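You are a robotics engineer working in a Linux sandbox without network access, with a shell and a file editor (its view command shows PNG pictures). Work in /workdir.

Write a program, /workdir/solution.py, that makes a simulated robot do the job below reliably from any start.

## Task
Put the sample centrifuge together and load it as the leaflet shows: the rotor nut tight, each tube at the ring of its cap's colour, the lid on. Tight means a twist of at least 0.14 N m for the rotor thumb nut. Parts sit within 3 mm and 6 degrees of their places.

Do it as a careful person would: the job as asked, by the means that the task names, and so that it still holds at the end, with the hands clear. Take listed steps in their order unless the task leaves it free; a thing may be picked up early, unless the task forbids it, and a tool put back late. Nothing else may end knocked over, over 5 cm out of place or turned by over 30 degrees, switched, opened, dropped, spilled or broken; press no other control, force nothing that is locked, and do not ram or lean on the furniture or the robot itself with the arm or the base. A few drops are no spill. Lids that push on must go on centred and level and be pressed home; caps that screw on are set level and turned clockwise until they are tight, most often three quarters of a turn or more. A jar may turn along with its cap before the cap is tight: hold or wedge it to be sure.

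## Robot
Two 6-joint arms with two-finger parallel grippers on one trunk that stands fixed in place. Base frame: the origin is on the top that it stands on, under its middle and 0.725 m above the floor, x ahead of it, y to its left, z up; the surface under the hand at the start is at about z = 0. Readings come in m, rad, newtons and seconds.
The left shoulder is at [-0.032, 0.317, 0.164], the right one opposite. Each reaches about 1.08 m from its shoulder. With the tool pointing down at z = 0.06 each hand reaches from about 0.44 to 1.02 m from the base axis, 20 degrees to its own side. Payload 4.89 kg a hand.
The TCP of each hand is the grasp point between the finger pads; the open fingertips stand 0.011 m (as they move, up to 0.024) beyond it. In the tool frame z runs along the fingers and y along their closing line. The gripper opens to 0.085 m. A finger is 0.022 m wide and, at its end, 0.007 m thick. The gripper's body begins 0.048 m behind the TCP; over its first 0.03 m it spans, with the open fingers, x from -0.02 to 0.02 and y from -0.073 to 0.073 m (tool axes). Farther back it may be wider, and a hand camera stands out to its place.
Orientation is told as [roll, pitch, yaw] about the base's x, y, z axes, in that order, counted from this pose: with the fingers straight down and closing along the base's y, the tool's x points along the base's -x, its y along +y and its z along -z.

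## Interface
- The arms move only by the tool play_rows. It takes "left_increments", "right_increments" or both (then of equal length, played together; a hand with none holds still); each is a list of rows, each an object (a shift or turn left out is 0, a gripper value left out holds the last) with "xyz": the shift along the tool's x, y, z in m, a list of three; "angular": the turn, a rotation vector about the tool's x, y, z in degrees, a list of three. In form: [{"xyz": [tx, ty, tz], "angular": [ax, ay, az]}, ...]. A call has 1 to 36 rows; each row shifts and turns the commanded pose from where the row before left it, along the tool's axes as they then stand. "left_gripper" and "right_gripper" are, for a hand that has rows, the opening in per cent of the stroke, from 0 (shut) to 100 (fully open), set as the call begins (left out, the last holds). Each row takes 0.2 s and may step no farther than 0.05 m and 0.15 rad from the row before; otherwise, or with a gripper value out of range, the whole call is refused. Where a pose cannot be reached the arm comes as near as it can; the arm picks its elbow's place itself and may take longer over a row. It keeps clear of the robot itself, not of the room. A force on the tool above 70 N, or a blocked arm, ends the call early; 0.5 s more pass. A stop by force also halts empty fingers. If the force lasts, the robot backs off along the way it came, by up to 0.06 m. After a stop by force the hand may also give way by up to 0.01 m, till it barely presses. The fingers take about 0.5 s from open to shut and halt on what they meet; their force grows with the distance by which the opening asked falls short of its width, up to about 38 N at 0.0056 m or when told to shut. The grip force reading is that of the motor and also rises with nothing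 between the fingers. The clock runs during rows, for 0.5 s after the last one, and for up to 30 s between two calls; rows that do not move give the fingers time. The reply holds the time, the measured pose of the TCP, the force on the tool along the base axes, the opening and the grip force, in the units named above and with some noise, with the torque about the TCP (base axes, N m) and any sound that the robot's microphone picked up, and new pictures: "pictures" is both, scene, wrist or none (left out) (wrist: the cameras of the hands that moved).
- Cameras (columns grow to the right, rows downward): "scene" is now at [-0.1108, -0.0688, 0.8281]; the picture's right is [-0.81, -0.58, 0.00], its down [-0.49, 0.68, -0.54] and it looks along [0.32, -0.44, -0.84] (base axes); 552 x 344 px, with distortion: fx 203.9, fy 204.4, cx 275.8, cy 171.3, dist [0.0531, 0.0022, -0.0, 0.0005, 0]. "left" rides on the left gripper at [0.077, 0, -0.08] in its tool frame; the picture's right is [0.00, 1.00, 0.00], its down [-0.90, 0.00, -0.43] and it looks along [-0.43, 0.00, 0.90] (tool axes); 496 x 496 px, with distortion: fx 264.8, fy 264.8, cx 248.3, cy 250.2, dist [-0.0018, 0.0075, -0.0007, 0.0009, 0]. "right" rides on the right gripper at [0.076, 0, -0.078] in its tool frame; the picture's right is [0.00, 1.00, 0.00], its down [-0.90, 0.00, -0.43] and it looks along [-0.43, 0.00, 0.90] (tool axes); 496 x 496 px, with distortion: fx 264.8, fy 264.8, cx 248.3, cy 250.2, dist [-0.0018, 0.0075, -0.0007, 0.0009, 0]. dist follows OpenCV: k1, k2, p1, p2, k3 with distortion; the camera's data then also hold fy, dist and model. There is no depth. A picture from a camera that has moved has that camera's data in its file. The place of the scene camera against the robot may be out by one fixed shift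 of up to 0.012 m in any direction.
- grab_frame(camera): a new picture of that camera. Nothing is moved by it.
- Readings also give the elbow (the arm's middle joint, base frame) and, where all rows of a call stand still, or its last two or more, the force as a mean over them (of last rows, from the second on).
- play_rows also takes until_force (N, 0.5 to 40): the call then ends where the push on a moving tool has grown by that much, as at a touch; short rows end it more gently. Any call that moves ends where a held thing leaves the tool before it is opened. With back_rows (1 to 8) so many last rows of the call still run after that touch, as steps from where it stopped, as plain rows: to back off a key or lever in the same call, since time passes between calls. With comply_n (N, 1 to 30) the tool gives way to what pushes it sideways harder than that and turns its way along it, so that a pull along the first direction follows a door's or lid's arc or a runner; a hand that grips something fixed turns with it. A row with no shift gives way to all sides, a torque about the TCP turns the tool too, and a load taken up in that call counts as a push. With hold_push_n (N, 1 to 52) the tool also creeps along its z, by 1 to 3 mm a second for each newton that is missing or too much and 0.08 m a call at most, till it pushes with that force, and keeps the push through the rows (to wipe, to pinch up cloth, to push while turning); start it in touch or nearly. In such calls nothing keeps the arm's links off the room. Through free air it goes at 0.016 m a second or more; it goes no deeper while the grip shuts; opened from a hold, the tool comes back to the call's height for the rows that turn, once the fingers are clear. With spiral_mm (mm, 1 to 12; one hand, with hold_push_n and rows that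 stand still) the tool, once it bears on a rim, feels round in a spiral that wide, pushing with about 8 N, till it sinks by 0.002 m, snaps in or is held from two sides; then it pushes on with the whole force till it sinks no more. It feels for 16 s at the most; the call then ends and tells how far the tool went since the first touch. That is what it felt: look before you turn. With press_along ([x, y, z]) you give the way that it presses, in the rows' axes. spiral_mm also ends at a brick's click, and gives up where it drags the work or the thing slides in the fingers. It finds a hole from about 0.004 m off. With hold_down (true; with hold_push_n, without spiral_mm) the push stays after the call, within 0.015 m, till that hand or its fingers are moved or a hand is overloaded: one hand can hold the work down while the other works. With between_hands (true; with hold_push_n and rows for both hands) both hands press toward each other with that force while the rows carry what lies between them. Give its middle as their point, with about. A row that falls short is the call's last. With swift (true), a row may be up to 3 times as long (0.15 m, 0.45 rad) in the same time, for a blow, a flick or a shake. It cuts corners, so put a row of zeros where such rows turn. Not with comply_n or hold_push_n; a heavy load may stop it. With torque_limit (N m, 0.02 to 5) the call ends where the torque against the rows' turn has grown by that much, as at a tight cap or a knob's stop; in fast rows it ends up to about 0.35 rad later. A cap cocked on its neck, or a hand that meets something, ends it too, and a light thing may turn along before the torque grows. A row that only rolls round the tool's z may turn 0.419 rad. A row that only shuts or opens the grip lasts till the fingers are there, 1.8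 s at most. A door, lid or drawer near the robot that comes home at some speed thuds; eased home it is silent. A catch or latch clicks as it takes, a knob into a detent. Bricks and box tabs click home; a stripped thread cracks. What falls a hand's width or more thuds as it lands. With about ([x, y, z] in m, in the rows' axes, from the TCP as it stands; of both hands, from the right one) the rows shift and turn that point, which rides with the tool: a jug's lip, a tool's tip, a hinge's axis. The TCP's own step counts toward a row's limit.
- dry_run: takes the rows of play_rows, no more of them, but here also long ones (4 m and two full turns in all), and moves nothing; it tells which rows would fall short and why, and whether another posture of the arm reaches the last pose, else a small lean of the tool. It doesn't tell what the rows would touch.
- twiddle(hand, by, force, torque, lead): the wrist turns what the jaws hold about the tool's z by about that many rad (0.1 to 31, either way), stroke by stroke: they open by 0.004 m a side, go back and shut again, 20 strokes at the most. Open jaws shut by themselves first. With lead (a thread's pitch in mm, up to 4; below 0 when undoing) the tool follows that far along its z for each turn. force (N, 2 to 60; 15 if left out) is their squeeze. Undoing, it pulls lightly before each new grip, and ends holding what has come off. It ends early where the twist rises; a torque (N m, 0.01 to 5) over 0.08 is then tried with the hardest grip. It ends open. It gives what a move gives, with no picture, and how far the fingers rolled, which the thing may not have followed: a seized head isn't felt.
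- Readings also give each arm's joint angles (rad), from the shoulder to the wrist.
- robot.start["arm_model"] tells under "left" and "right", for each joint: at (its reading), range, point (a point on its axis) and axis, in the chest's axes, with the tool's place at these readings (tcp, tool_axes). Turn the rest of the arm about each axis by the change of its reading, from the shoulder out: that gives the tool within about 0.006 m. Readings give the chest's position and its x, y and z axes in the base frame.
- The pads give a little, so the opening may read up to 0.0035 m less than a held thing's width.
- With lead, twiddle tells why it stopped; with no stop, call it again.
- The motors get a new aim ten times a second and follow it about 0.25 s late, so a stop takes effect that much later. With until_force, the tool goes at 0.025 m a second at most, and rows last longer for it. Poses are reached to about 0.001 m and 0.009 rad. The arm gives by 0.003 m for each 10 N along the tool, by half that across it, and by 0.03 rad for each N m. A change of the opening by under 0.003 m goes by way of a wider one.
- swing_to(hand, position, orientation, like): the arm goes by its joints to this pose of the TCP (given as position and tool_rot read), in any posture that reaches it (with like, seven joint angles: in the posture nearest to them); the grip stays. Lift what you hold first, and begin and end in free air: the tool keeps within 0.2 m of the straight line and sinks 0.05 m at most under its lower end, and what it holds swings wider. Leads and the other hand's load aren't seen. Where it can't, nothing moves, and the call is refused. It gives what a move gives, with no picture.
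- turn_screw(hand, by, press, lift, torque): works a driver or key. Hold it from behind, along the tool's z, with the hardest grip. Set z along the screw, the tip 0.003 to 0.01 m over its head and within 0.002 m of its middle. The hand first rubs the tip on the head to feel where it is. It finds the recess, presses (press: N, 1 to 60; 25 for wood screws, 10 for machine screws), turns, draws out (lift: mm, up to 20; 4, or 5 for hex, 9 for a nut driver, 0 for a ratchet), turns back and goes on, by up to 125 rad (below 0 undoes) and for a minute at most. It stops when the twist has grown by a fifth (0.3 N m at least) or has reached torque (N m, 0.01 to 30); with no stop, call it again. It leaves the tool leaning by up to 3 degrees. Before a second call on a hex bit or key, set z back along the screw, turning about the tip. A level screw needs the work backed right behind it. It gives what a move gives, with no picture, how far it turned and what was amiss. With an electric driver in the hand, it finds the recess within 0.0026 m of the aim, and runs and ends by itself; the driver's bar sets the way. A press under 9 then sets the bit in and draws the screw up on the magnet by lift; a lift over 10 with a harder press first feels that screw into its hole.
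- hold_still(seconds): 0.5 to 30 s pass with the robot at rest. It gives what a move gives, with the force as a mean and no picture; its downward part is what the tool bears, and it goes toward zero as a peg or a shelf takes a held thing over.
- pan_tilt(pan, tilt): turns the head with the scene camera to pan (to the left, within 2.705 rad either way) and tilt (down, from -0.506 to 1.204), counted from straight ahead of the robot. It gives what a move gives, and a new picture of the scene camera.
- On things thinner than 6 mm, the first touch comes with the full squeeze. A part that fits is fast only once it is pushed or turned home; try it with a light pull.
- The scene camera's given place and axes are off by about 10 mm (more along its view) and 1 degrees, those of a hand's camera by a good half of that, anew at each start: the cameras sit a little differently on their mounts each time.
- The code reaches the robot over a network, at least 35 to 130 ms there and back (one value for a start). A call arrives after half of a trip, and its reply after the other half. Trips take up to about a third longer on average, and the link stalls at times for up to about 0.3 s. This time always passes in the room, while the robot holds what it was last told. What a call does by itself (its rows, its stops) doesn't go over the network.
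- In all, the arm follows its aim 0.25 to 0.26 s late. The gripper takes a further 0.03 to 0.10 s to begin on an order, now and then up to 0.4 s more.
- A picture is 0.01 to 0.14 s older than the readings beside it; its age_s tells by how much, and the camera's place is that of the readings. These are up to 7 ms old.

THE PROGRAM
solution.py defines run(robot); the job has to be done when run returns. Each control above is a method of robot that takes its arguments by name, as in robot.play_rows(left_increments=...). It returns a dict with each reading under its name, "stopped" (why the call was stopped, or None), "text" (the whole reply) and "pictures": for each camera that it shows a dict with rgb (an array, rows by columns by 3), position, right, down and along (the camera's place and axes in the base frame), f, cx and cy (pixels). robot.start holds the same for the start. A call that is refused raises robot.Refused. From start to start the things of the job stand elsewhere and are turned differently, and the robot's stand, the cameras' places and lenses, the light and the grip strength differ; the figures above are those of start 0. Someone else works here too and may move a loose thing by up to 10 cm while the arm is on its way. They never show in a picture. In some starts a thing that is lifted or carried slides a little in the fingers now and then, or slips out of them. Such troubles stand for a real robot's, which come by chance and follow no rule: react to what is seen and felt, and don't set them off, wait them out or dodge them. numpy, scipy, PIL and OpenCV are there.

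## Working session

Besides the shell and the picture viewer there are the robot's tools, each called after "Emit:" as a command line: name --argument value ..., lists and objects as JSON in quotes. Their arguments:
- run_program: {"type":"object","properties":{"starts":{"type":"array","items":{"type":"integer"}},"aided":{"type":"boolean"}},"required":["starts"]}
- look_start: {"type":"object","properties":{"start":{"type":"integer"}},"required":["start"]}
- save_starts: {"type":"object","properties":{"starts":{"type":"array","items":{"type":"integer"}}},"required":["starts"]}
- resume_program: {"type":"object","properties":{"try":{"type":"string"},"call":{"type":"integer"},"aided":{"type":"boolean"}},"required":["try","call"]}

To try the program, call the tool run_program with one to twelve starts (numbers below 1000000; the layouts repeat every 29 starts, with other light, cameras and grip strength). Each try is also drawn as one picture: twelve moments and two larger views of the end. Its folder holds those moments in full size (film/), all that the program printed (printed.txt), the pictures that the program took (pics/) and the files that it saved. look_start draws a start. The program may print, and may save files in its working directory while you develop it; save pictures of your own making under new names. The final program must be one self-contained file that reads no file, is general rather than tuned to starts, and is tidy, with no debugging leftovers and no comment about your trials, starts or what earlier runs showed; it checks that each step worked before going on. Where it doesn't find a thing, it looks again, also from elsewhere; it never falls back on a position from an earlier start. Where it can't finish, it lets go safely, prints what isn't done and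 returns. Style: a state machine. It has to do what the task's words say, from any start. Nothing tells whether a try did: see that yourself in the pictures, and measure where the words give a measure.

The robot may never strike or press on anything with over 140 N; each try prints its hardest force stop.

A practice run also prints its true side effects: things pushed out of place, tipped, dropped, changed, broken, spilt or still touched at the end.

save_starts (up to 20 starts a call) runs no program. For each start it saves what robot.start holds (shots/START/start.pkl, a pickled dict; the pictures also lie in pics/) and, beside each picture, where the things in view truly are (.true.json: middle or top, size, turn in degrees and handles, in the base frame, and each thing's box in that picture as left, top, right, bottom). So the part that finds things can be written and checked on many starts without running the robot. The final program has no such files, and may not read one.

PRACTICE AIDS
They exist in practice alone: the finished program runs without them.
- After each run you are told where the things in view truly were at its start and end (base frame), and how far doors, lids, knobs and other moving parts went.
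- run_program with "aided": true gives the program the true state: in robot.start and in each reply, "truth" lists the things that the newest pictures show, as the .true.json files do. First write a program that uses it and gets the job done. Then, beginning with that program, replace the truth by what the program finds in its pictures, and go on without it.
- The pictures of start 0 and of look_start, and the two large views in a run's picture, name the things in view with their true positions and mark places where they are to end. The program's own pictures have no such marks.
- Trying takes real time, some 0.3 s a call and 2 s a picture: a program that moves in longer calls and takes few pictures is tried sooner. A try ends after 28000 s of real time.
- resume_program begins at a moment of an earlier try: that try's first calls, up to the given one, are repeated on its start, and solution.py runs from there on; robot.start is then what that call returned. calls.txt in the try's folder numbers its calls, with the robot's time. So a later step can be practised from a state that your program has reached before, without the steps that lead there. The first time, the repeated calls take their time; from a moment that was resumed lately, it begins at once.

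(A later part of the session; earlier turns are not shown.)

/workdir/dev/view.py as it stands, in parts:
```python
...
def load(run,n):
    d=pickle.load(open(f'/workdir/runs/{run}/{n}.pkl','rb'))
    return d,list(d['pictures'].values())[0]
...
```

View /workdir/runs/045_start204/film.png

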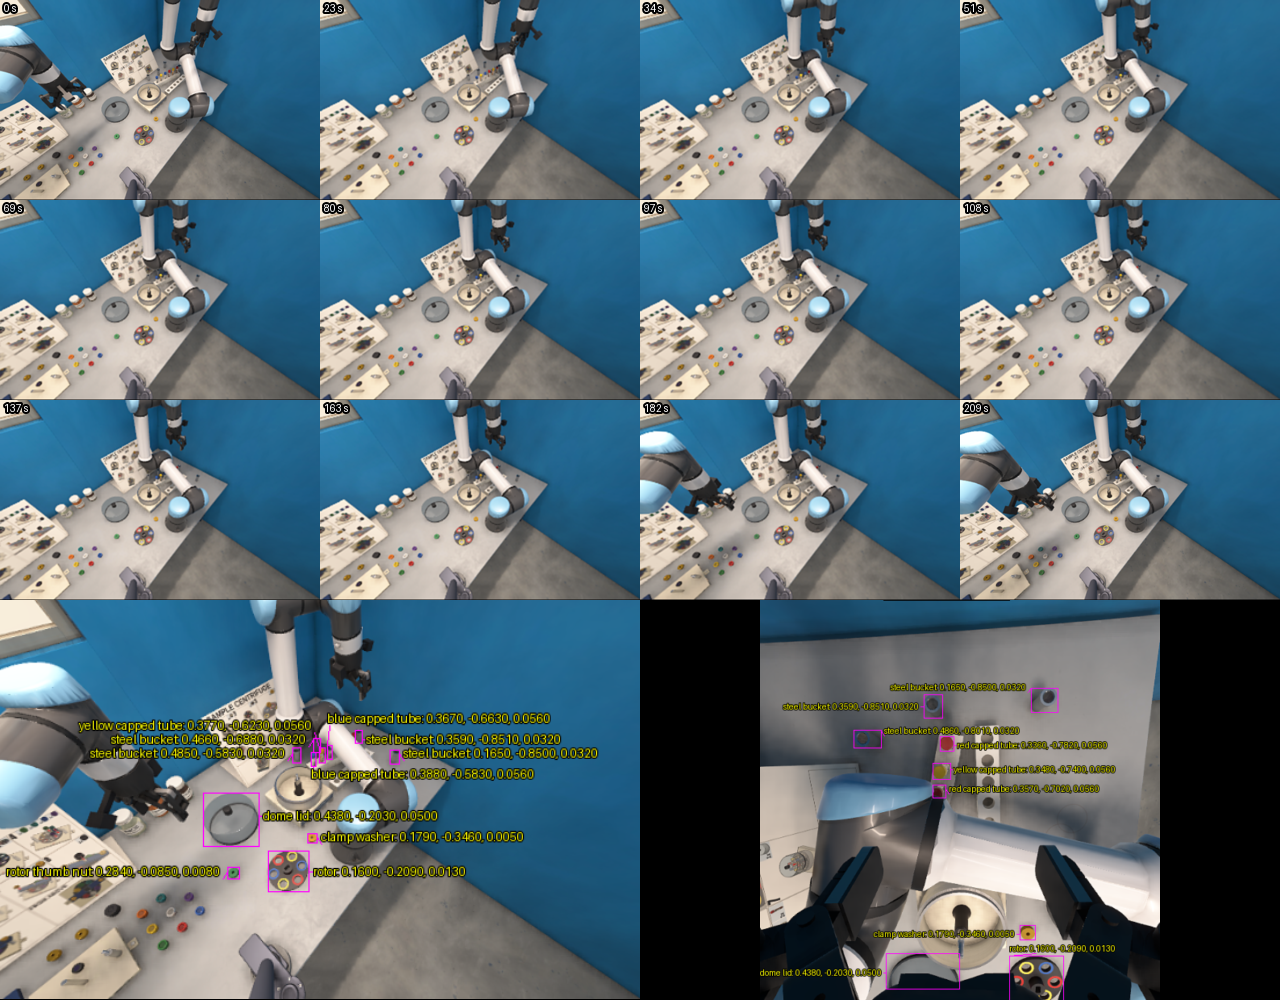

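```bash
cd /workdir; dmesg 2>/dev/null | tail -20 | cut -c1-220; cat src/c_view.py; ls -la --time-style=full-iso runs/045_start*/log.txt | awk '{print $7,$9}'
```

```text
# ---------------------------------------------------------------- pictures

def camera_of(picture):
    """The place that a picture gives for its camera."""
    u, _, vt = np.linalg.svd(np.column_stack([picture[k] for k in ("right", "down", "along")]))
    return Place(np.array(picture["position"], float), u @ vt)


def doubled_edges(tones, faint):
    """Twice the direction across the edges of a picture, as two parts of a vector that is near 1 at clear edges."""
    along_columns, along_rows = (cv2.Sobel(tones, cv2.CV_32F, *order, scale=1 / 8) for order in ((1, 0), (0, 1)))
    real, imaginary = (along_columns ** 2 - along_rows ** 2).sum(2), (2 * along_columns * along_rows).sum(2)
    return np.array([real, imaginary]) / (np.hypot(real, imaginary) + faint)


class View:
    """A picture and its camera. mount is the camera's shift and turn from its given place."""

    def __init__(self, picture, given, mount=(0.0,) * 6, tool=None, opening=STROKE, hand=None, screens=NO_BALLS):
        self.picture, self.given, self.tool = picture, given, tool
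        self.opening, self.hand, self.screens = opening, hand, screens
        self.rgb = self.balanced(np.asarray(picture["rgb"], np.float32))
        self.tones = cv2.GaussianBlur(np.sqrt(self.rgb + 0.05), (0, 0), 0.7)
        self.remount(np.array(mount))

    @staticmethod
    def balanced(rgb):
        """The picture without its colour cast, the plain grey of the bench being about 1."""
        pixels = rgb[::4, ::4].reshape(-1, 3)
        high, low = pixels.max(1), pixels.min(1)
        grey = pixels[(high > 50) & (high < 250) & (low > 0.68 * high)]
        if len(grey) < 100:
            return rgb / 128
        level = grey.mean(1, keepdims=True)
        return (rgb / (np.median(grey / level, axis=0) * np.median(level))).astype(np.float32)

    def remount(self, mount):
        self.mount = mount
        self.eye, self.axes = self.given.changed(mount)
        self.open_to_view = self.without_gripper()

    def edges(self):
        return [cv2.GaussianBlur(part * self.open_to_view, (0, 0), 1.2) for part in doubled_edges(self.tones, 2e-4)]

    def without_gripper(self):
        """Mask of the pixels that the hand's own fingers leave free."""
        mask = np.ones(self.rgb.shape[:2], np.uint8)
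        mask[:4] = 0
        if self.tool is not None:
            origin, axes = self.tool
            half = self.opening / 2
            tip = TIP - 0.0125 * max(0.0, (self.opening - 0.03) / 0.055) ** 2
            pad = [(0.0115, half - 0.0005, tip + 0.001), (0.0115, half + 0.009, tip + 0.001),
                   (0.0115, half - 0.0005, tip - 0.04), (0.014, half + 0.024, tip - 0.04)]
            knuckle = [(0.02, half - 0.002, tip - 0.042), (0.02, half + 0.028, tip - 0.042),
                       (0.02, 0.0, -0.06), (0.02, 0.08, -0.06)]
            palm = [(0.02, 0.0, -0.046), (0.02, 0.03, -0.046), (0.03, 0.0, -0.09), (0.03, 0.05, -0.09)]
            for part, side in itertools.product((pad, knuckle, palm), (1, -1)):
                corners = np.vstack([np.multiply(part, (x, side, 1)) for x in (1, -1)])
                pixels = self.project(corners @ axes.T + origin).astype(np.int32)
                cv2.fillConvexPoly(mask, cv2.convexHull(pixels), 0)
        return cv2.erode(mask, np.ones((5, 5), np.uint8), borderValue=0)

    def project(self, points, camera=None):
        """Pixels (column, row) of points of the base frame."""
        eye, axes = camera or (self.eye, self.axes)
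        local = (points - eye) @ axes
        depth = np.maximum(local[..., 2], 0.2 * np.hypot(local[..., 0], local[..., 1]) + 1e-6)
        x, y = local[..., 0] / depth, local[..., 1] / depth
        picture = self.picture
        k1, k2, p1, p2, k3 = picture.get("dist", np.zeros(5))
        r2 = np.minimum(x * x + y * y, 4.0)
        gain = 1 + r2 * (k1 + r2 * (k2 + r2 * k3))
        column = picture["f"] * (x * gain + 2 * p1 * x * y + p2 * (r2 + 2 * x * x))
        row = picture.get("fy", picture["f"]) * (y * gain + p1 * (r2 + 2 * y * y) + 2 * p2 * x * y)
        return np.stack([column + picture["cx"], row + picture["cy"]], axis=-1)

    def ground(self, pixel, z):
        """The point at height z that a pixel shows, neglecting the slight distortion."""
        picture = self.picture
        ray = self.axes @ [(pixel[0] - picture["cx"]) / picture["f"],
                           (pixel[1] - picture["cy"]) / picture["f"], 1.0]
        return self.eye + ray * (z - self.eye[2]) / min(ray[2], -1e-3)

    def free(self, pixels):
        """Whether these pixels lie in the picture and clear of the fingers."""
        rows, columns = self.open_to_view.shape
        column = np.clip(np.rint(pixels[..., 0]), 0, columns - 1).astype(int)
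        row = np.clip(np.rint(pixels[..., 1]), 0, rows - 1).astype(int)
        return self.open_to_view[row, column] > 0

    def shows(self, points):
        """Whether all of these points are in view, with no part of the robot before them."""
        return self.free(self.project(points)).all() and not hidden(self.eye, points, self.screens).any()

    def roughness(self, points):
        """The strength of the picture's edges at a two-dimensional array of points."""
        pixels = self.project(points).astype(np.float32)
        left, right, above, below = (cv2.remap(self.tones, pixels + np.float32(step), None, cv2.INTER_LINEAR)
                                     for step in ((-1.5, 0), (1.5, 0), (0, -1.5), (0, 1.5)))
        return np.sqrt(((right - left) ** 2 + (below - above) ** 2).sum(-1))

    def colours(self, points):
        """Colours at a two-dimensional array of points, and whether each is in view."""
        pixels = self.project(points).astype(np.float32)
        return cv2.remap(self.rgb, pixels[..., 0], pixels[..., 1], cv2.INTER_LINEAR), self.free(pixels)


def grid(xs, ys, z):
    x, y = np.meshgrid(xs, ys, indexing="ij")
    return np.stack([x, y, np.full_like(x, z)], axis=-1)


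def side_wall(views):
    """y of the wall at the bench's right end: where long runs of the wall's blue begin."""
    ys = np.arange(-0.3, -1.5, -0.004)
    points = grid(np.arange(-0.04, 0.58, 0.008), ys, 0.0)
    starts = []
    for view in views:
        rgb, seen = view.colours(points)
        blue = seen & (rgb[..., 0] < 0.4 * rgb[..., 2]) & (rgb[..., 2] > 0.12)
        long_run = np.lib.stride_tricks.sliding_window_view(blue, 14, axis=1).all(axis=2)
        found = ys[long_run.argmax(axis=1)[long_run.any(axis=1)]]
        if len(found) >= 8:
            starts.append(np.sort(found)[-6])
    return max(starts, default=None)

04:53:36.578037289 runs/045_start200/log.txt
04:45:40.186020871 runs/045_start201/log.txt
04:30:21.705989216 runs/045_start202/log.txt
04:46:55.662023472 runs/045_start203/log.txt
04:26:27.681981151 runs/045_start204/log.txt
04:58:27.798047326 runs/045_start205/log.txt
05:24:19.574100807 runs/045_start206/log.txt
04:52:36.078035204 runs/045_start207/log.txt
04:48:51.414027461 runs/045_start208/log.txt
04:42:44.902014830 runs/045_start209/log.txt
04:49:41.114029174 runs/045_start210/log.txt
04:47:42.502025086 runs/045_start211/log.txt
```

```bash
cd /workdir; cat src/b_arm.py
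```

```text
# ---------------------------------------------------------------- poses and arms

STROKE = 0.085
TIP = 0.0235                                    # fingertips beyond the TCP, when half shut or less
PAD = 0.011                                     # half the width of a finger
LENS = np.array([0.077, 0.0, -0.08])            # hand camera in the tool frame


class Pose(NamedTuple):
    """A tool pose with a level closing line; a positive pitch brings the camera on top."""
    p: np.ndarray
    yaw: float = 0.0
    pitch: float = 0.0

    @property
    def axes(self):
        cy, sy = math.cos(self.yaw), math.sin(self.yaw)
        cp, sp = math.cos(self.pitch), math.sin(self.pitch)
        return np.array([[-cy * cp, -sy, -cy * sp], [-sy * cp, cy, -sy * sp], [sp, 0.0, -cp]])

    @property
    def frame(self):
        return Place(self.p, self.axes)

    def shifted(self, by):
        return self._replace(p=self.p + by)

    def at_height(self, z):
        return self._replace(p=point(self.p, z))


class Place(NamedTuple):
    """Where a thing is: its origin (of a part, the middle of its underside), and its axes as columns."""
    origin: np.ndarray
    axes: np.ndarray

    @classmethod
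    def upright(cls, xy, z, yaw=0.0):
        return cls(point(xy, z), Rotation.from_rotvec(yaw * UP).as_matrix())

    @property
    def yaw(self):
        return bearing(self.axes[:, 0])

    def at(self, local):
        """Points of the part in the frame that the place is given in."""
        return np.asarray(local) @ self.axes.T + self.origin

    def within(self, frame):
        return Place((self.origin - frame.origin) @ frame.axes, frame.axes.T @ self.axes)

    def carried_by(self, frame):
        return Place(frame.at(self.origin), frame.axes @ self.axes)

    def changed(self, change, pivot=0.0):
        """Shifted along its own axes, and turned about them at the height of the pivot."""
        axes = self.axes @ Rotation.from_rotvec(change[3:]).as_matrix()
        return Place(self.at(change[:3] + pivot * UP) - pivot * axes[:, 2], axes)


def point(xy, z):
    return np.array([xy[0], xy[1], z], float)


def heading(angle):
    return np.array([math.cos(angle), math.sin(angle), 0.0])


def bearing(vector):
    return math.atan2(vector[1], vector[0])


def wrap(angle, period=2 * math.pi):
    return (angle + period / 2) % period - period / 2


def apart(a, b):
    """Level distance between two points."""
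    return math.hypot(a[0] - b[0], a[1] - b[1])


def ramp(value, low, high):
    """0 at low and 1 at high, with a straight line between."""
    return float(np.clip((value - low) / (high - low), 0, 1))


def chain(start, end, radius, count):
    """Balls (x, y, z, radius) strung along a line."""
    balls = np.empty((count, 4))
    balls[:, :3] = start + np.linspace(0, 1, count)[:, None] * np.subtract(end, start)
    balls[:, 3] = radius
    return balls


def ball_gap(a, b):
    """The smallest gap between two sets of balls."""
    distance = np.linalg.norm(a[:, None, :3] - b[None, :, :3], axis=2)
    return float((distance - a[:, None, 3] - b[None, :, 3]).min())


def hidden(eye, points, balls):
    """Which points lie behind one of the balls, as seen from the eye."""
    rays = points - eye
    length = np.linalg.norm(rays, axis=1, keepdims=True)
    centres = balls[:, :3] - eye
    ahead = (rays / length) @ centres.T
    along = np.clip(ahead, 0, length)
    return ((centres ** 2).sum(1) - 2 * along * ahead + along ** 2 < balls[:, 3] ** 2).any(axis=1)


def placed(balls, pose):
    """Balls given in the tool frame, in the base frame."""
    return np.column_stack([balls[:, :3] @ pose.axes.T + pose.p, balls[:, 3]])


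class Body(NamedTuple):
    """An arm in one pose, as balls."""
    shoulder: np.ndarray
    links: np.ndarray
    hand: np.ndarray
    fingers: np.ndarray
    roll: float
    aside: np.ndarray           # the way that the shoulder housing points

    @property
    def balls(self):
        return np.vstack(self[:4])


class Arm:
    """Inverse kinematics of one arm in its elbow-up posture. The two arms mirror each other."""
    SHOULDER_Z, UPPER, FORE, OFFSET, WRIST, TOOL = 0.164, 0.425, 0.392, 0.134, 0.1, 0.242
    HAND = np.array([[0, 0, -0.115, 0.042], [0, 0, -0.155, 0.042], [0, 0, -0.2, 0.042],
                     [0.082, 0, -0.097, 0.027], [0.055, 0, -0.12, 0.018], [-0.04, 0, -0.095, 0.021],
                     [0, 0, -0.07, 0.024], [0, 0.04, -0.068, 0.023], [0, -0.04, -0.068, 0.023]])

    def __init__(self, name, model):
        self.side = 1.0 if name == "right" else -1.0
        self.foot = point(model["point"][0], 0.0)
        self.column = chain(self.foot + 0.005 * UP, self.foot + 0.18 * UP, 0.075, 6)

    def azimuth(self, pose):
        """Bearing and distance of the wrist from the arm's own axis."""
        wrist = pose.p - self.TOOL * pose.axes[:, 2] - self.foot
        return bearing(wrist), math.hypot(wrist[0], wrist[1])

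    def body(self, pose, opening=STROKE):
        """The arm's balls in this pose, or None if the joints do not allow it."""
        axes = pose.axes
        along = axes[:, 2]
        wrist = pose.p - self.TOOL * along
        direction, radius = self.azimuth(pose)
        if radius < self.OFFSET + 0.015:
            return None
        ahead = heading(direction - self.side * math.asin(self.OFFSET / radius))
        aside = self.side * np.array([-ahead[1], ahead[0], 0.0])
        pitching = math.hypot(along @ ahead, along[2])
        if pitching < 0.35 or along[2] > 0.05:
            return None
        stub = (-along[2] * ahead + (along @ ahead) * UP) / pitching
        hub = self.foot + self.SHOULDER_Z * UP
        knuckle = wrist - self.WRIST * stub
        out, up = (knuckle - hub) @ ahead, knuckle[2] - self.SHOULDER_Z
        span = math.hypot(out, up)
        if not 0.159 < span < 0.795:
            return None
        fold = math.acos((self.UPPER ** 2 + span ** 2 - self.FORE ** 2) / (2 * self.UPPER * span))
        lean = math.atan2(out, up) - fold
        roll = math.atan2(stub @ axes[:, 1], -stub @ axes[:, 0])
        if lean < -1.55 or abs(roll) > 2.9:
            return None
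        elbow = hub + self.UPPER * (math.sin(lean) * ahead + math.cos(lean) * UP)
        shoulder = np.vstack([chain(hub + 0.04 * aside, hub + 0.158 * aside, 0.061, 4),
                              chain(hub + 0.138 * aside, elbow + 0.138 * aside, 0.052, 10)])
        links = np.vstack([chain(elbow + 0.02 * aside, elbow + 0.15 * aside, 0.07, 4),
                           chain(elbow + 0.007 * aside, knuckle - 0.127 * aside, 0.041, 10),
                           chain(knuckle - 0.147 * aside, knuckle, 0.042, 4),
                           chain(knuckle, wrist + 0.01 * stub, 0.043, 3),
                           chain(wrist, wrist - 0.025 * along, 0.043, 2)])
        half = opening / 2
        finger = np.array([[0, half + 0.003, TIP - 0.008, 0.01], [0, half + 0.005, 0, 0.012],
                           [0, half + 0.01, -0.02, 0.015], [0, half + 0.013, -0.042, 0.02]])
        fingers = np.vstack([finger, finger * [1, -1, 1, 1]])
        return Body(shoulder, links, placed(self.HAND, pose), placed(fingers, pose), roll, aside)

    def self_gap(self, body, load):
        """Gap between the wrist, hand or load and this arm's own column and upper arm."""
        outer = np.vstack([body.links[-5:], body.hand, body.fingers, load])
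        return ball_gap(outer, np.vstack([self.column, body.shoulder]))

    def guard_gap(self, balls):
        """Gap to the rounded disc about this arm's foot that the controller keeps the arms out of."""
        out = np.linalg.norm(balls[:, :2] - self.foot[:2], axis=1) - 0.085
        off = np.abs(balls[:, 2] - 0.053) - 0.011
        return float((np.hypot(np.maximum(out, 0), np.maximum(off, 0)) - balls[:, 3]).min()) - 0.017

    def sweep(self, start, end, step):
        """Poses from start to end that swing round the arm's axis instead of cutting across it."""
        ends = []
        for pose in (start, end):
            direction, radius = self.azimuth(pose)
            direction = wrap(direction)
            plane = direction - self.side * math.asin(min(1.0, self.OFFSET / radius))
            yaw = plane + wrap(pose.yaw - plane)
            ends.append(np.array([direction, radius, pose.p[2], yaw, pose.pitch]))
        change = np.abs(ends[1] - ends[0])
        length = math.hypot(change[0] * max(ends[0][1], ends[1][1]), *change[1:3])
        count = math.ceil(max((length + self.TOOL * (change[4] + change[3] * abs(end.pitch))) / step,
                              math.hypot(*change[3:]) / (3.2 * step), 1))
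        poses = []
        for direction, radius, z, yaw, pitch in np.linspace(*ends, count + 1)[1:]:
            tool = self.TOOL * Pose(UP, yaw, pitch).axes[:, 2]
            poses.append(Pose(point(self.foot + radius * heading(direction) + tool, z), yaw, pitch))
        return poses
```

Emit:
save_starts --starts '[204]'

```text
shots/204: start.pkl, pics/000_scene.true.json, pics/000_right.true.json, pics/000_left.true.json
```

```bash
cd /workdir; python3 - <<'E'
import pickle,glob,numpy as np
np.set_printoptions(precision=3,suppress=True,linewidth=200)
for s in [*range(29),204]:
    d=pickle.load(open(f'shots/{s}/start.pkl','rb'))
    print(s,'L',np.array(d['left_position']),np.array(d['left_joint angles']),'R',np.array(d['right_position']),np.array(d['right_joint angles']), np.array(d['right_elbow'])[2])
print(d['text']); 
for h in ('left','right'):
  for k,v in d['arm_model'][h].items(): print(h,k,np.array(v))
E
```

```text
0 L [ 0.385 -0.052  0.336] [0.733 0.155 0.    1.431 1.585 1.571 0.733] R [ 0.208 -0.919  0.364] [-1.545  0.026  0.     1.501  1.527  1.571 -1.545] 0.5908
1 L [ 0.561 -0.015  0.333] [0.513 0.382 0.    1.147 1.529 1.571 0.513] R [ 0.345 -0.84   0.412] [-1.243  0.007  0.     1.398  1.405  1.571 -1.243] 0.5885
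2 L [0.474 0.033 0.398] [0.513 0.147 0.    1.283 1.429 1.571 0.513] R [ 0.486 -0.411  0.389] [-0.298 -0.201  0.     1.644  1.443  1.573 -0.3  ] 0.5779
3 L [ 0.559 -0.05   0.321] [0.559 0.438 0.    1.096 1.534 1.571 0.559] R [ 0.513 -0.282  0.321] [ 0.009 -0.087  0.     1.721  1.634  1.571  0.009] 0.5857
4 L [ 0.561 -0.01   0.322] [0.506 0.372 0.    1.187 1.559 1.571 0.506] R [ 0.52  -0.568  0.354] [-0.592 -0.068  0.     1.618  1.552  1.571 -0.592] 0.5882
5 L [0.473 0.037 0.395] [0.508 0.138 0.    1.3   1.44  1.571 0.508] R [ 0.419 -0.373  0.36 ] [-0.25  -0.37   0.     1.834  1.466  1.571 -0.25 ] 0.5575
6 L [0.545 0.134 0.356] [0.293 0.129 0.    1.41  1.539 1.571 0.293] R [ 0.445 -0.341  0.348] [-0.147 -0.291  0.     1.813  1.524  1.571 -0.147] 0.5698
7 L [0.553 0.092 0.332] [0.358 0.201 0.    1.384 1.587 1.571 0.358] R [ 0.452 -0.332  0.359] [-0.12  -0.267  0.     1.768  1.501  1.571 -0.12 ] 0.5751
8 L [0.466 0.093 0.411] [0.421 0.042 0.    1.363 1.405 1.571 0.421] R [ 0.438 -0.351  0.334] [-0.176 -0.316  0.     1.866  1.55   1.569 -0.176] 0.5683
9 L [ 0.382 -0.07   0.409] [0.759 0.201 0.    1.189 1.389 1.571 0.759] R [ 0.453 -0.583  0.392] [-0.716 -0.202  0.     1.635  1.435  1.573 -0.716] 0.5813
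10 L [0.473 0.044 0.394] [0.497 0.126 0.    1.314 1.442 1.571 0.497] R [ 0.381 -0.412  0.318] [-0.405 -0.49   0.     2.009  1.518  1.571 -0.407] 0.5414
11 L [ 0.559 -0.039  0.344] [0.545 0.424 0.    1.059 1.484 1.571 0.545] R [ 0.399 -0.47   0.331] [-0.55  -0.428  0.     1.941  1.513  1.571 -0.55 ] 0.5515
12 L [0.558 0.058 0.37 ] [0.41  0.264 0.    1.21  1.473 1.571 0.41 ] R [ 0.404 -0.389  0.33 ] [-0.311 -0.421  0.     1.939  1.518  1.571 -0.311] 0.5524
13 L [0.634 0.267 0.308] [0.033 0.208 0.    1.438 1.648 1.571 0.033] R [ 0.568 -0.249  0.333] [0.072 0.065 0.    1.539 1.606 1.571 0.073] 0.5888
14 L [ 0.475 -0.016  0.413] [0.586 0.243 0.    1.126 1.37  1.571 0.586] R [ 0.353 -0.436  0.373] [-0.531 -0.548  0.     1.892  1.344  1.571 -0.531] 0.5273
15 L [ 0.475 -0.     0.395] [0.564 0.208 0.    1.216 1.424 1.571 0.564] R [ 0.398 -0.395  0.378] [-0.333 -0.422  0.     1.817  1.395  1.571 -0.333] 0.5522
16 L [ 0.475 -0.002  0.39 ] [0.565 0.208 0.    1.229 1.436 1.571 0.565] R [ 0.404 -0.389  0.397] [-0.311 -0.398  0.     1.754  1.356  1.571 -0.311] 0.5571
17 L [0.467 0.085 0.378] [0.431 0.045 0.    1.445 1.491 1.571 0.431] R [ 0.412 -0.381  0.385] [-0.278 -0.382  0.     1.777  1.396  1.569 -0.278] 0.5586
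18 L [0.554 0.089 0.371] [0.363 0.211 0.    1.276 1.485 1.571 0.363] R [ 0.499 -0.256  0.361] [ 0.068 -0.099  0.     1.63   1.531  1.571  0.068] 0.5877
19 L [0.539 0.156 0.379] [0.257 0.094 0.    1.389 1.484 1.571 0.257] R [ 0.471 -0.363  0.32 ] [-0.192 -0.236  0.     1.847  1.611  1.571 -0.192] 0.5777
20 L [ 0.469 -0.075  0.41 ] [0.67  0.349 0.    0.995 1.344 1.571 0.67 ] R [ 0.204 -0.797  0.414] [-1.545 -0.244  0.     1.611  1.367  1.571 -1.545] 0.574
21 L [ 0.557 -0.071  0.32 ] [0.586 0.473 0.    1.049 1.522 1.571 0.586] R [ 0.407 -0.482  0.323] [-0.569 -0.401  0.     1.948  1.546  1.571 -0.569] 0.5553
22 L [ 0.473 -0.042  0.415] [0.623 0.291 0.    1.059 1.351 1.571 0.623] R [ 0.431 -0.453  0.341] [-0.457 -0.346  0.     1.868  1.522  1.571 -0.457] 0.5647
23 L [ 0.474 -0.019  0.4  ] [0.59  0.243 0.    1.162 1.405 1.571 0.59 ] R [ 0.208 -0.92   0.316] [-1.545  0.031  0.     1.618  1.649  1.571 -1.545] 0.5878
24 L [0.464 0.102 0.386] [0.403 0.014 0.    1.457 1.471 1.571 0.403] R [ 0.489 -0.274  0.388] [ 0.026 -0.133  0.     1.588  1.456  1.571  0.026] 0.5831
25 L [0.555 0.081 0.377] [0.375 0.225 0.    1.241 1.466 1.571 0.375] R [ 0.544 -0.366  0.356] [-0.168 -0.054  0.     1.599  1.545  1.571 -0.168] 0.5887
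26 L [0.55  0.112 0.339] [0.328 0.168 0.    1.407 1.574 1.571 0.328] R [ 0.444 -0.343  0.393] [-0.15  -0.283  0.     1.695  1.412  1.571 -0.15 ] 0.5699
27 L [ 0.561 -0.015  0.316] [0.511 0.38  0.    1.19  1.571 1.571 0.511] R [ 0.208 -0.913  0.321] [-1.543  0.014  0.     1.623  1.637  1.571 -1.543] 0.588
28 L [ 0.561 -0.013  0.336] [0.508 0.377 0.    1.145 1.522 1.571 0.51 ] R [ 0.401 -0.392  0.4  ] [-0.321 -0.405  0.     1.751  1.346  1.571 -0.321] 0.5542
204 L [ 0.385 -0.051  0.357] [0.73  0.152 0.    1.381 1.532 1.571 0.73 ] R [ 0.148 -0.663  0.412] [ 2.459 -1.314  0.     1.545  0.23   1.571  2.459] 0.2721
time: 0.0
left_position: [0.385, -0.0505, 0.3575]
left_tool_rot: [0.0, 0.0, 0.0]
left_force: [0.1, 0.7, -0.1]
left_ft_torque: [-0.01, 0.02, -0.03]
left_width: 0.0852
left_grasp_force: 0.0
left_joint angles: [0.73, 0.152, 0.0, 1.381, 1.532, 1.571, 0.73]
left_elbow: [0.1044, 0.3733, 0.5808]
right_position: [0.1477, -0.6634, 0.4116]
right_tool_rot: [0.0, 0.0, 0.0]
right_force: [0.1, 0.1, -0.2]
right_ft_torque: [0.02, -0.01, 0.01]
right_width: 0.085
right_grasp_force: 0.0
right_joint angles: [2.459, -1.314, 0.0, 1.545, 0.23, 1.571, 2.459]
right_elbow: [0.3755, -0.6813, 0.2721]
chest position: [-0.0, 0.0, 0.1641]
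chest axes: [[1.0, 0.0004, 0.0], [-0.0004, 1.0, 0.0], [0.0, 0.0, 1.0]]
head pan, tilt: [-0.838, 0.963]
left at [0.73  0.152 0.    1.38  1.532 1.571 0.73 ]
left range [[-2.967  2.967]
 [-1.658  1.955]
 [ 0.     0.   ]
 [ 0.035  2.862]
 [-1.152  4.765]
 [-2.967  2.967]
 [-3.054  3.054]]
left point [[ 0.06   0.42   0.   ]
 [-0.032  0.317  0.   ]
 [-0.032  0.317  0.   ]
 [ 0.103  0.372  0.42 ]
 [ 0.395  0.111  0.435]
 [ 0.31   0.016  0.435]
 [ 0.385 -0.051  0.335]]
left axis [[ 0.     0.    -1.   ]
 [ 0.667  0.745  0.   ]
 [ 0.     0.     0.   ]
 [ 0.667  0.745  0.   ]
 [-0.667 -0.745  0.   ]
 [ 0.745 -0.667  0.   ]
 [ 0.     0.     1.   ]]
left slides [False False False False False False False]
left tcp [ 0.385 -0.051  0.193]
left tool_axes [[-1. -0.  0.]
 [-0.  1. -0.]
 [ 0. -0. -1.]]
right at [ 2.46  -1.314  0.     1.544  0.231  1.571  2.46 ]
right range [[-2.967  2.967]
 [-1.658  1.955]
 [ 0.     0.   ]
 [ 0.035  2.862]
 [-1.152  4.765]
 [-2.967  2.967]
 [-3.054  3.054]]
right point [[ 0.06  -0.42   0.   ]
 [-0.027 -0.527  0.   ]
 [-0.027 -0.527  0.   ]
 [ 0.375 -0.684  0.108]
 [ 0.305 -0.628  0.49 ]
 [ 0.225 -0.727  0.49 ]
 [ 0.147 -0.664  0.39 ]]
right axis [[ 0.     0.     1.   ]
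 [-0.63  -0.776  0.   ]
 [ 0.     0.     0.   ]
 [-0.63  -0.776  0.   ]
 [ 0.63   0.776  0.   ]
 [ 0.776 -0.63  -0.   ]
 [-0.     0.    -1.   ]]
right slides [False False False False False False False]
right tcp [ 0.147 -0.664  0.248]
right tool_axes [[-1.  0.  0.]
 [ 0.  1.  0.]
 [-0.  0. -1.]]
```

Emit:
save_starts --starts '[1016,1045,1074,1103,1132,1161,1190,1219,1015,1044,1073,1035,1064,1093,1038,1067,1096,1042,1071,1100]'

```text
shots/1016: start.pkl, pics/000_scene.true.json, pics/000_right.true.json, pics/000_left.true.json
shots/1045: start.pkl, pics/000_scene.true.json, pics/000_right.true.json, pics/000_left.true.json
shots/1074: start.pkl, pics/000_scene.true.json, pics/000_right.true.json, pics/000_left.true.json
shots/1103: start.pkl, pics/000_scene.true.json, pics/000_right.true.json, pics/000_left.true.json
shots/1132: start.pkl, pics/000_scene.true.json, pics/000_right.true.json, pics/000_left.true.json
shots/1161: start.pkl, pics/000_scene.true.json, pics/000_right.true.json, pics/000_left.true.json
shots/1190: start.pkl, pics/000_scene.true.json, pics/000_right.true.json, pics/000_left.true.json
shots/1219: start.pkl, pics/000_scene.true.json, pics/000_right.true.json, pics/000_left.true.json
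shots/1015: start.pkl, pics/000_scene.true.json, pics/000_right.true.json, pics/000_left.true.json
shots/1044: start.pkl, pics/000_scene.true.json, pics/000_right.true.json, pics/000_left.true.json
shots/1073: start.pkl, pics/000_scene.true.json, pics/000_right.true.json, pics/000_left.true.json
shots/1035: start.pkl, pics/000_scene.true.json, pics/000_right.true.json, pics/000_left.true.json
shots/1064: start.pkl, pics/000_scene.true.json, pics/000_right.true.json, pics/000_left.true.json
shots/1093: start.pkl, pics/000_scene.true.json, pics/000_right.true.json, pics/000_left.true.json
shots/1038: start.pkl, pics/000_scene.true.json, pics/000_right.true.json, pics/000_left.true.json
shots/1067: start.pkl, pics/000_scene.true.json, pics/000_right.true.json, pics/000_left.true.json
shots/1096: start.pkl, pics/000_scene.true.json, pics/000_right.true.json, pics/000_left.true.json
shots/1042: start.pkl, pics/000_scene.true.json, pics/000_right.true.json, pics/000_left.true.json
shots/1071: start.pkl, pics/000_scene.true.json, pics/000_right.true.json, pics/000_left.true.json
shots/1100: start.pkl, pics/000_scene.true.json, pics/000_right.true.json, pics/000_left.true.json
```

Emit:
save_starts --starts '[1017,1018,1019,1020,1021,1022,1023,1024,1025,1026,1027,1028,1029,1030,1031,1032,1033,1034,1036,1037]'

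```text
shots/1017: start.pkl, pics/000_scene.true.json, pics/000_right.true.json, pics/000_left.true.json
shots/1018: start.pkl, pics/000_scene.true.json, pics/000_right.true.json, pics/000_left.true.json
shots/1019: start.pkl, pics/000_scene.true.json, pics/000_right.true.json, pics/000_left.true.json
shots/1020: start.pkl, pics/000_scene.true.json, pics/000_right.true.json, pics/000_left.true.json
shots/1021: start.pkl, pics/000_scene.true.json, pics/000_right.true.json, pics/000_left.true.json
shots/1022: start.pkl, pics/000_scene.true.json, pics/000_right.true.json, pics/000_left.true.json
shots/1023: start.pkl, pics/000_scene.true.json, pics/000_right.true.json, pics/000_left.true.json
shots/1024: start.pkl, pics/000_scene.true.json, pics/000_right.true.json, pics/000_left.true.json
shots/1025: start.pkl, pics/000_scene.true.json, pics/000_right.true.json, pics/000_left.true.json
shots/1026: start.pkl, pics/000_scene.true.json, pics/000_right.true.json, pics/000_left.true.json
shots/1027: start.pkl, pics/000_scene.true.json, pics/000_right.true.json, pics/000_left.true.json
shots/1028: start.pkl, pics/000_scene.true.json, pics/000_right.true.json, pics/000_left.true.json
shots/1029: start.pkl, pics/000_scene.true.json, pics/000_right.true.json, pics/000_left.true.json
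shots/1030: start.pkl, pics/000_scene.true.json, pics/000_right.true.json, pics/000_left.true.json
shots/1031: start.pkl, pics/000_scene.true.json, pics/000_right.true.json, pics/000_left.true.json
shots/1032: start.pkl, pics/000_scene.true.json, pics/000_right.true.json, pics/000_left.true.json
shots/1033: start.pkl, pics/000_scene.true.json, pics/000_right.true.json, pics/000_left.true.json
shots/1034: start.pkl, pics/000_scene.true.json, pics/000_right.true.json, pics/000_left.true.json
shots/1036: start.pkl, pics/000_scene.true.json, pics/000_right.true.json, pics/000_left.true.json
shots/1037: start.pkl, pics/000_scene.true.json, pics/000_right.true.json, pics/000_left.true.json
```

```bash
cd /workdir; cat > dev/t71.py <<'E'
import pickle,glob,numpy as np,sys
np.set_printoptions(precision=2,suppress=True,linewidth=200)
ss=sorted((int(p.split('/')[-2]) for p in glob.glob('/workdir/shots/*/start.pkl')),key=lambda s:(s%29,s))
for s in ss:
    d=pickle.load(open(f'/workdir/shots/{s}/start.pkl','rb')); l,r=(np.array(d[h+'_joint angles']) for h in('left','right'))
    odd=any(abs(q[0])>1.6 or q[1]<-.65 or q[5]<1.4 for q in (l,r))
    if odd or (s%29 in(0,1,20,23,27) and len(sys.argv)>1): print(s%29,s,'ODD' if odd else '','L',l[:2],'R',np.array(d['right_position']),r)
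print(len(ss))
E
python3 dev/t71.py all
```

```text
0 0  L [0.73 0.15] R [ 0.21 -0.92  0.36] [-1.54  0.03  0.    1.5   1.53  1.57 -1.54]
0 1015  L [0.66 0.07] R [ 0.21 -0.92  0.41] [-1.54  0.04  0.    1.36  1.4   1.57 -1.54]
0 1044  L [0.59 0.47] R [ 0.21 -0.91  0.4 ] [-1.54  0.02  0.    1.42  1.44  1.57 -1.54]
0 1073  L [0.57 0.21] R [ 0.21 -0.91  0.4 ] [-1.54  0.02  0.    1.42  1.44  1.57 -1.54]
1 1  L [0.51 0.38] R [ 0.35 -0.84  0.41] [-1.24  0.01  0.    1.4   1.41  1.57 -1.24]
1 204 ODD L [0.73 0.15] R [ 0.15 -0.66  0.41] [ 2.46 -1.31  0.    1.54  0.23  1.57  2.46]
1 1016  L [0.68 0.35] R [ 0.47 -0.56  0.41] [-0.64 -0.19  0.    1.57  1.38  1.57 -0.64]
1 1045  L [0.74 0.17] R [ 0.34 -0.84  0.31] [-1.24 -0.    0.    1.66  1.66  1.57 -1.24]
1 1074  L [0.72 0.14] R [ 0.36 -0.52  0.36] [-0.77 -0.5   0.    1.91  1.41  1.57 -0.77]
1 1103  L [0.76 0.2 ] R [ 0.44 -0.48  0.32] [-0.5  -0.3   0.    1.89  1.59  1.57 -0.5 ]
1 1132  L [0.7  0.12] R [ 0.34 -0.84  0.32] [-1.24 -0.01  0.    1.64  1.63  1.57 -1.24]
1 1161  L [0.68 0.09] R [ 0.35 -0.84  0.39] [-1.24  0.    0.    1.45  1.45  1.57 -1.24]
1 1190 ODD L [0.59 0.25] R [ 0.17 -0.81  0.5 ] [ 2.18 -1.06  0.    0.76 -0.3   1.57  2.18]
1 1219  L [0.57 0.46] R [ 0.34 -0.84  0.39] [-1.24  0.    0.    1.46  1.46  1.57 -1.24]
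20 20  L [0.67 0.35] R [ 0.2  -0.8   0.41] [-1.54 -0.24  0.    1.61  1.37  1.57 -1.54]
20 1035  L [0.7  0.12] R [ 0.21 -0.93  0.41] [-1.55  0.06  0.    1.36  1.42  1.57 -1.55]
20 1064  L [0.51 0.37] R [ 0.21 -0.92  0.39] [-1.54  0.04  0.    1.42  1.46  1.57 -1.54]
20 1093  L [0.71 0.14] R [ 0.21 -0.92  0.36] [-1.54  0.04  0.    1.5   1.54  1.57 -1.54]
23 23  L [0.59 0.24] R [ 0.21 -0.92  0.32] [-1.54  0.03  0.    1.62  1.65  1.57 -1.54]
23 1038  L [0.77 0.21] R [ 0.21 -0.92  0.41] [-1.54  0.04  0.    1.38  1.42  1.57 -1.54]
23 1067  L [0.77 0.2 ] R [ 0.21 -0.92  0.4 ] [-1.54  0.04  0.    1.38  1.42  1.57 -1.54]
23 1096  L [0.61 0.27] R [ 0.21 -0.92  0.37] [-1.55  0.04  0.    1.46  1.5   1.57 -1.55]
27 27  L [0.51 0.38] R [ 0.21 -0.91  0.32] [-1.54  0.01  0.    1.62  1.64  1.57 -1.54]
27 1042  L [0.5  0.37] R [ 0.21 -0.91  0.38] [-1.54  0.02  0.    1.48  1.49  1.57 -1.54]
27 1071  L [0.74 0.17] R [ 0.21 -0.93  0.39] [-1.55  0.05  0.    1.41  1.46  1.57 -1.55]
27 1100  L [0.54 0.42] R [ 0.21 -0.93  0.36] [-1.55  0.05  0.    1.49  1.54  1.57 -1.55]
70
```

```bash
cd /workdir; grep -v '^    #' runs/045_start206/log.txt | cut -c1-200 | awk '/bucket 6/{f=1} f' | head -60;  grep -v '^    #' runs/045_start206/log.txt | grep '  wall' | tail -1 | cut -c1-900
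```

```text
CHOOSE [bucket 6] #257 t=975 cpu=185
INSPECT [bucket 6] #257 t=975 cpu=185
  cands []
CHOOSE [bucket 6] #261 t=995 cpu=185
SEARCH [bucket 6] #261 t=995 cpu=185
  cands [(0.1098, 0.3666, np.False_, 0.22)]
CHOOSE [bucket 6] #292 t=1231 cpu=275
INSPECT [bucket 6] #292 t=1231 cpu=275
  cands []
CHOOSE [bucket 6] #292 t=1231 cpu=276
SEARCH [bucket 6] #292 t=1231 cpu=276
  cands [(0.2896, 0.7261, np.False_, 0.28)]
CHOOSE [bucket 6] #319 t=1414 cpu=352
INSPECT [bucket 6] #319 t=1414 cpu=352
  cands []
CHOOSE [bucket 6] #326 t=1452 cpu=355
SEARCH [bucket 6] #326 t=1452 cpu=355
  cands [(0.3374, 0.6536, np.False_, 0.13)]
CHOOSE [bucket 6] #349 t=1615 cpu=439
INSPECT [bucket 6] #349 t=1615 cpu=439
  cands []
CHOOSE [bucket 6] #354 t=1647 cpu=440
SEARCH [bucket 6] #354 t=1647 cpu=440
  cands [(0.2266, 0.8138, np.False_, 0.08)]
CHOOSE [bucket 6] #379 t=1801 cpu=514
INSPECT [bucket 6] #379 t=1801 cpu=514
  cands []
CHOOSE [bucket 6] #384 t=1835 cpu=517
SEARCH [bucket 6] #384 t=1835 cpu=517
  cands [(0.265, 0.7482, np.False_, 0.39)]
CHOOSE [bucket 6] #410 t=1997 cpu=597
INSPECT [bucket 6] #410 t=1997 cpu=597
  cands []
CHOOSE [bucket 6] #417 t=2036 cpu=600
SEARCH [bucket 6] #417 t=2036 cpu=600
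  cands [(0.3587, 0.6353, np.False_, 0.1)]
CHOOSE [bucket 6] #440 t=2207 cpu=691
INSPECT [bucket 6] #440 t=2207 cpu=691
  cands []
CHOOSE [bucket 6] #445 t=2240 cpu=692
SEARCH [bucket 6] #445 t=2240 cpu=692
  cands [(0.0722, -0.0415, np.False_, 0.23)]
CHOOSE [bucket 6] #469 t=2397 cpu=769
INSPECT [bucket 6] #469 t=2397 cpu=769
  cands []
CHOOSE [bucket 6] #469 t=2397 cpu=770
SEARCH [bucket 6] #469 t=2397 cpu=770
  cands [(0.2367, 0.8063, np.False_, 0.18)]
CHOOSE [bucket 6] #494 t=2558 cpu=847
INSPECT [bucket 6] #494 t=2558 cpu=847
  cands []
CHOOSE [bucket 6] #499 t=2590 cpu=849
SEARCH [bucket 6] #499 t=2590 cpu=849
  cands [(0.3456, 0.6455, np.False_, 0.13)]
CHOOSE [bucket 6] #525 t=2752 cpu=932
INSPECT [bucket 6] #525 t=2752 cpu=932
  cands []
CHOOSE [bucket 6] #530 t=2786 cpu=933
SEARCH [bucket 6] #530 t=2786 cpu=933
  cands [(0.1156, -0.3601, np.False_, 0.18)]
  wall -0.5352964280558408 base [ 0.2299  0.0097 -0.0007] 1.5892930627304778 [('rotor', '', 0.176, 0.232, 5.16), ('washer', '', 0.196, 0.433, 5.11), ('nut', '', 0.173, 0.366, 4.81), ('bucket', '', 0.199, -0.178, 3.99), ('bucket', '', 0.203, -0.298, 2.78), ('bucket', '', 0.221, -0.395, 2.39), ('bucket', '', 0.089, -0.001, 2.14), ('bucket', '', 0.366, -0.235, 1.64), ('bucket', '', 0.271, 0.74, 0.58), ('tube', 'yellow', 0.283, -0.171, 4.07), ('tube', 'blue', 0.279, -0.131, 3.69), ('tube', 'red', 0.293, -0.253, 3.57), ('tube', 'yellow', 0.297, -0.293, 3.45), ('tube', 'blue', 0.288, -0.213, 3.41), ('tube', 'red', 0.302, -0.334, 2.46), ('lid', '', 0.386, 0.264, 1.62)]
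```

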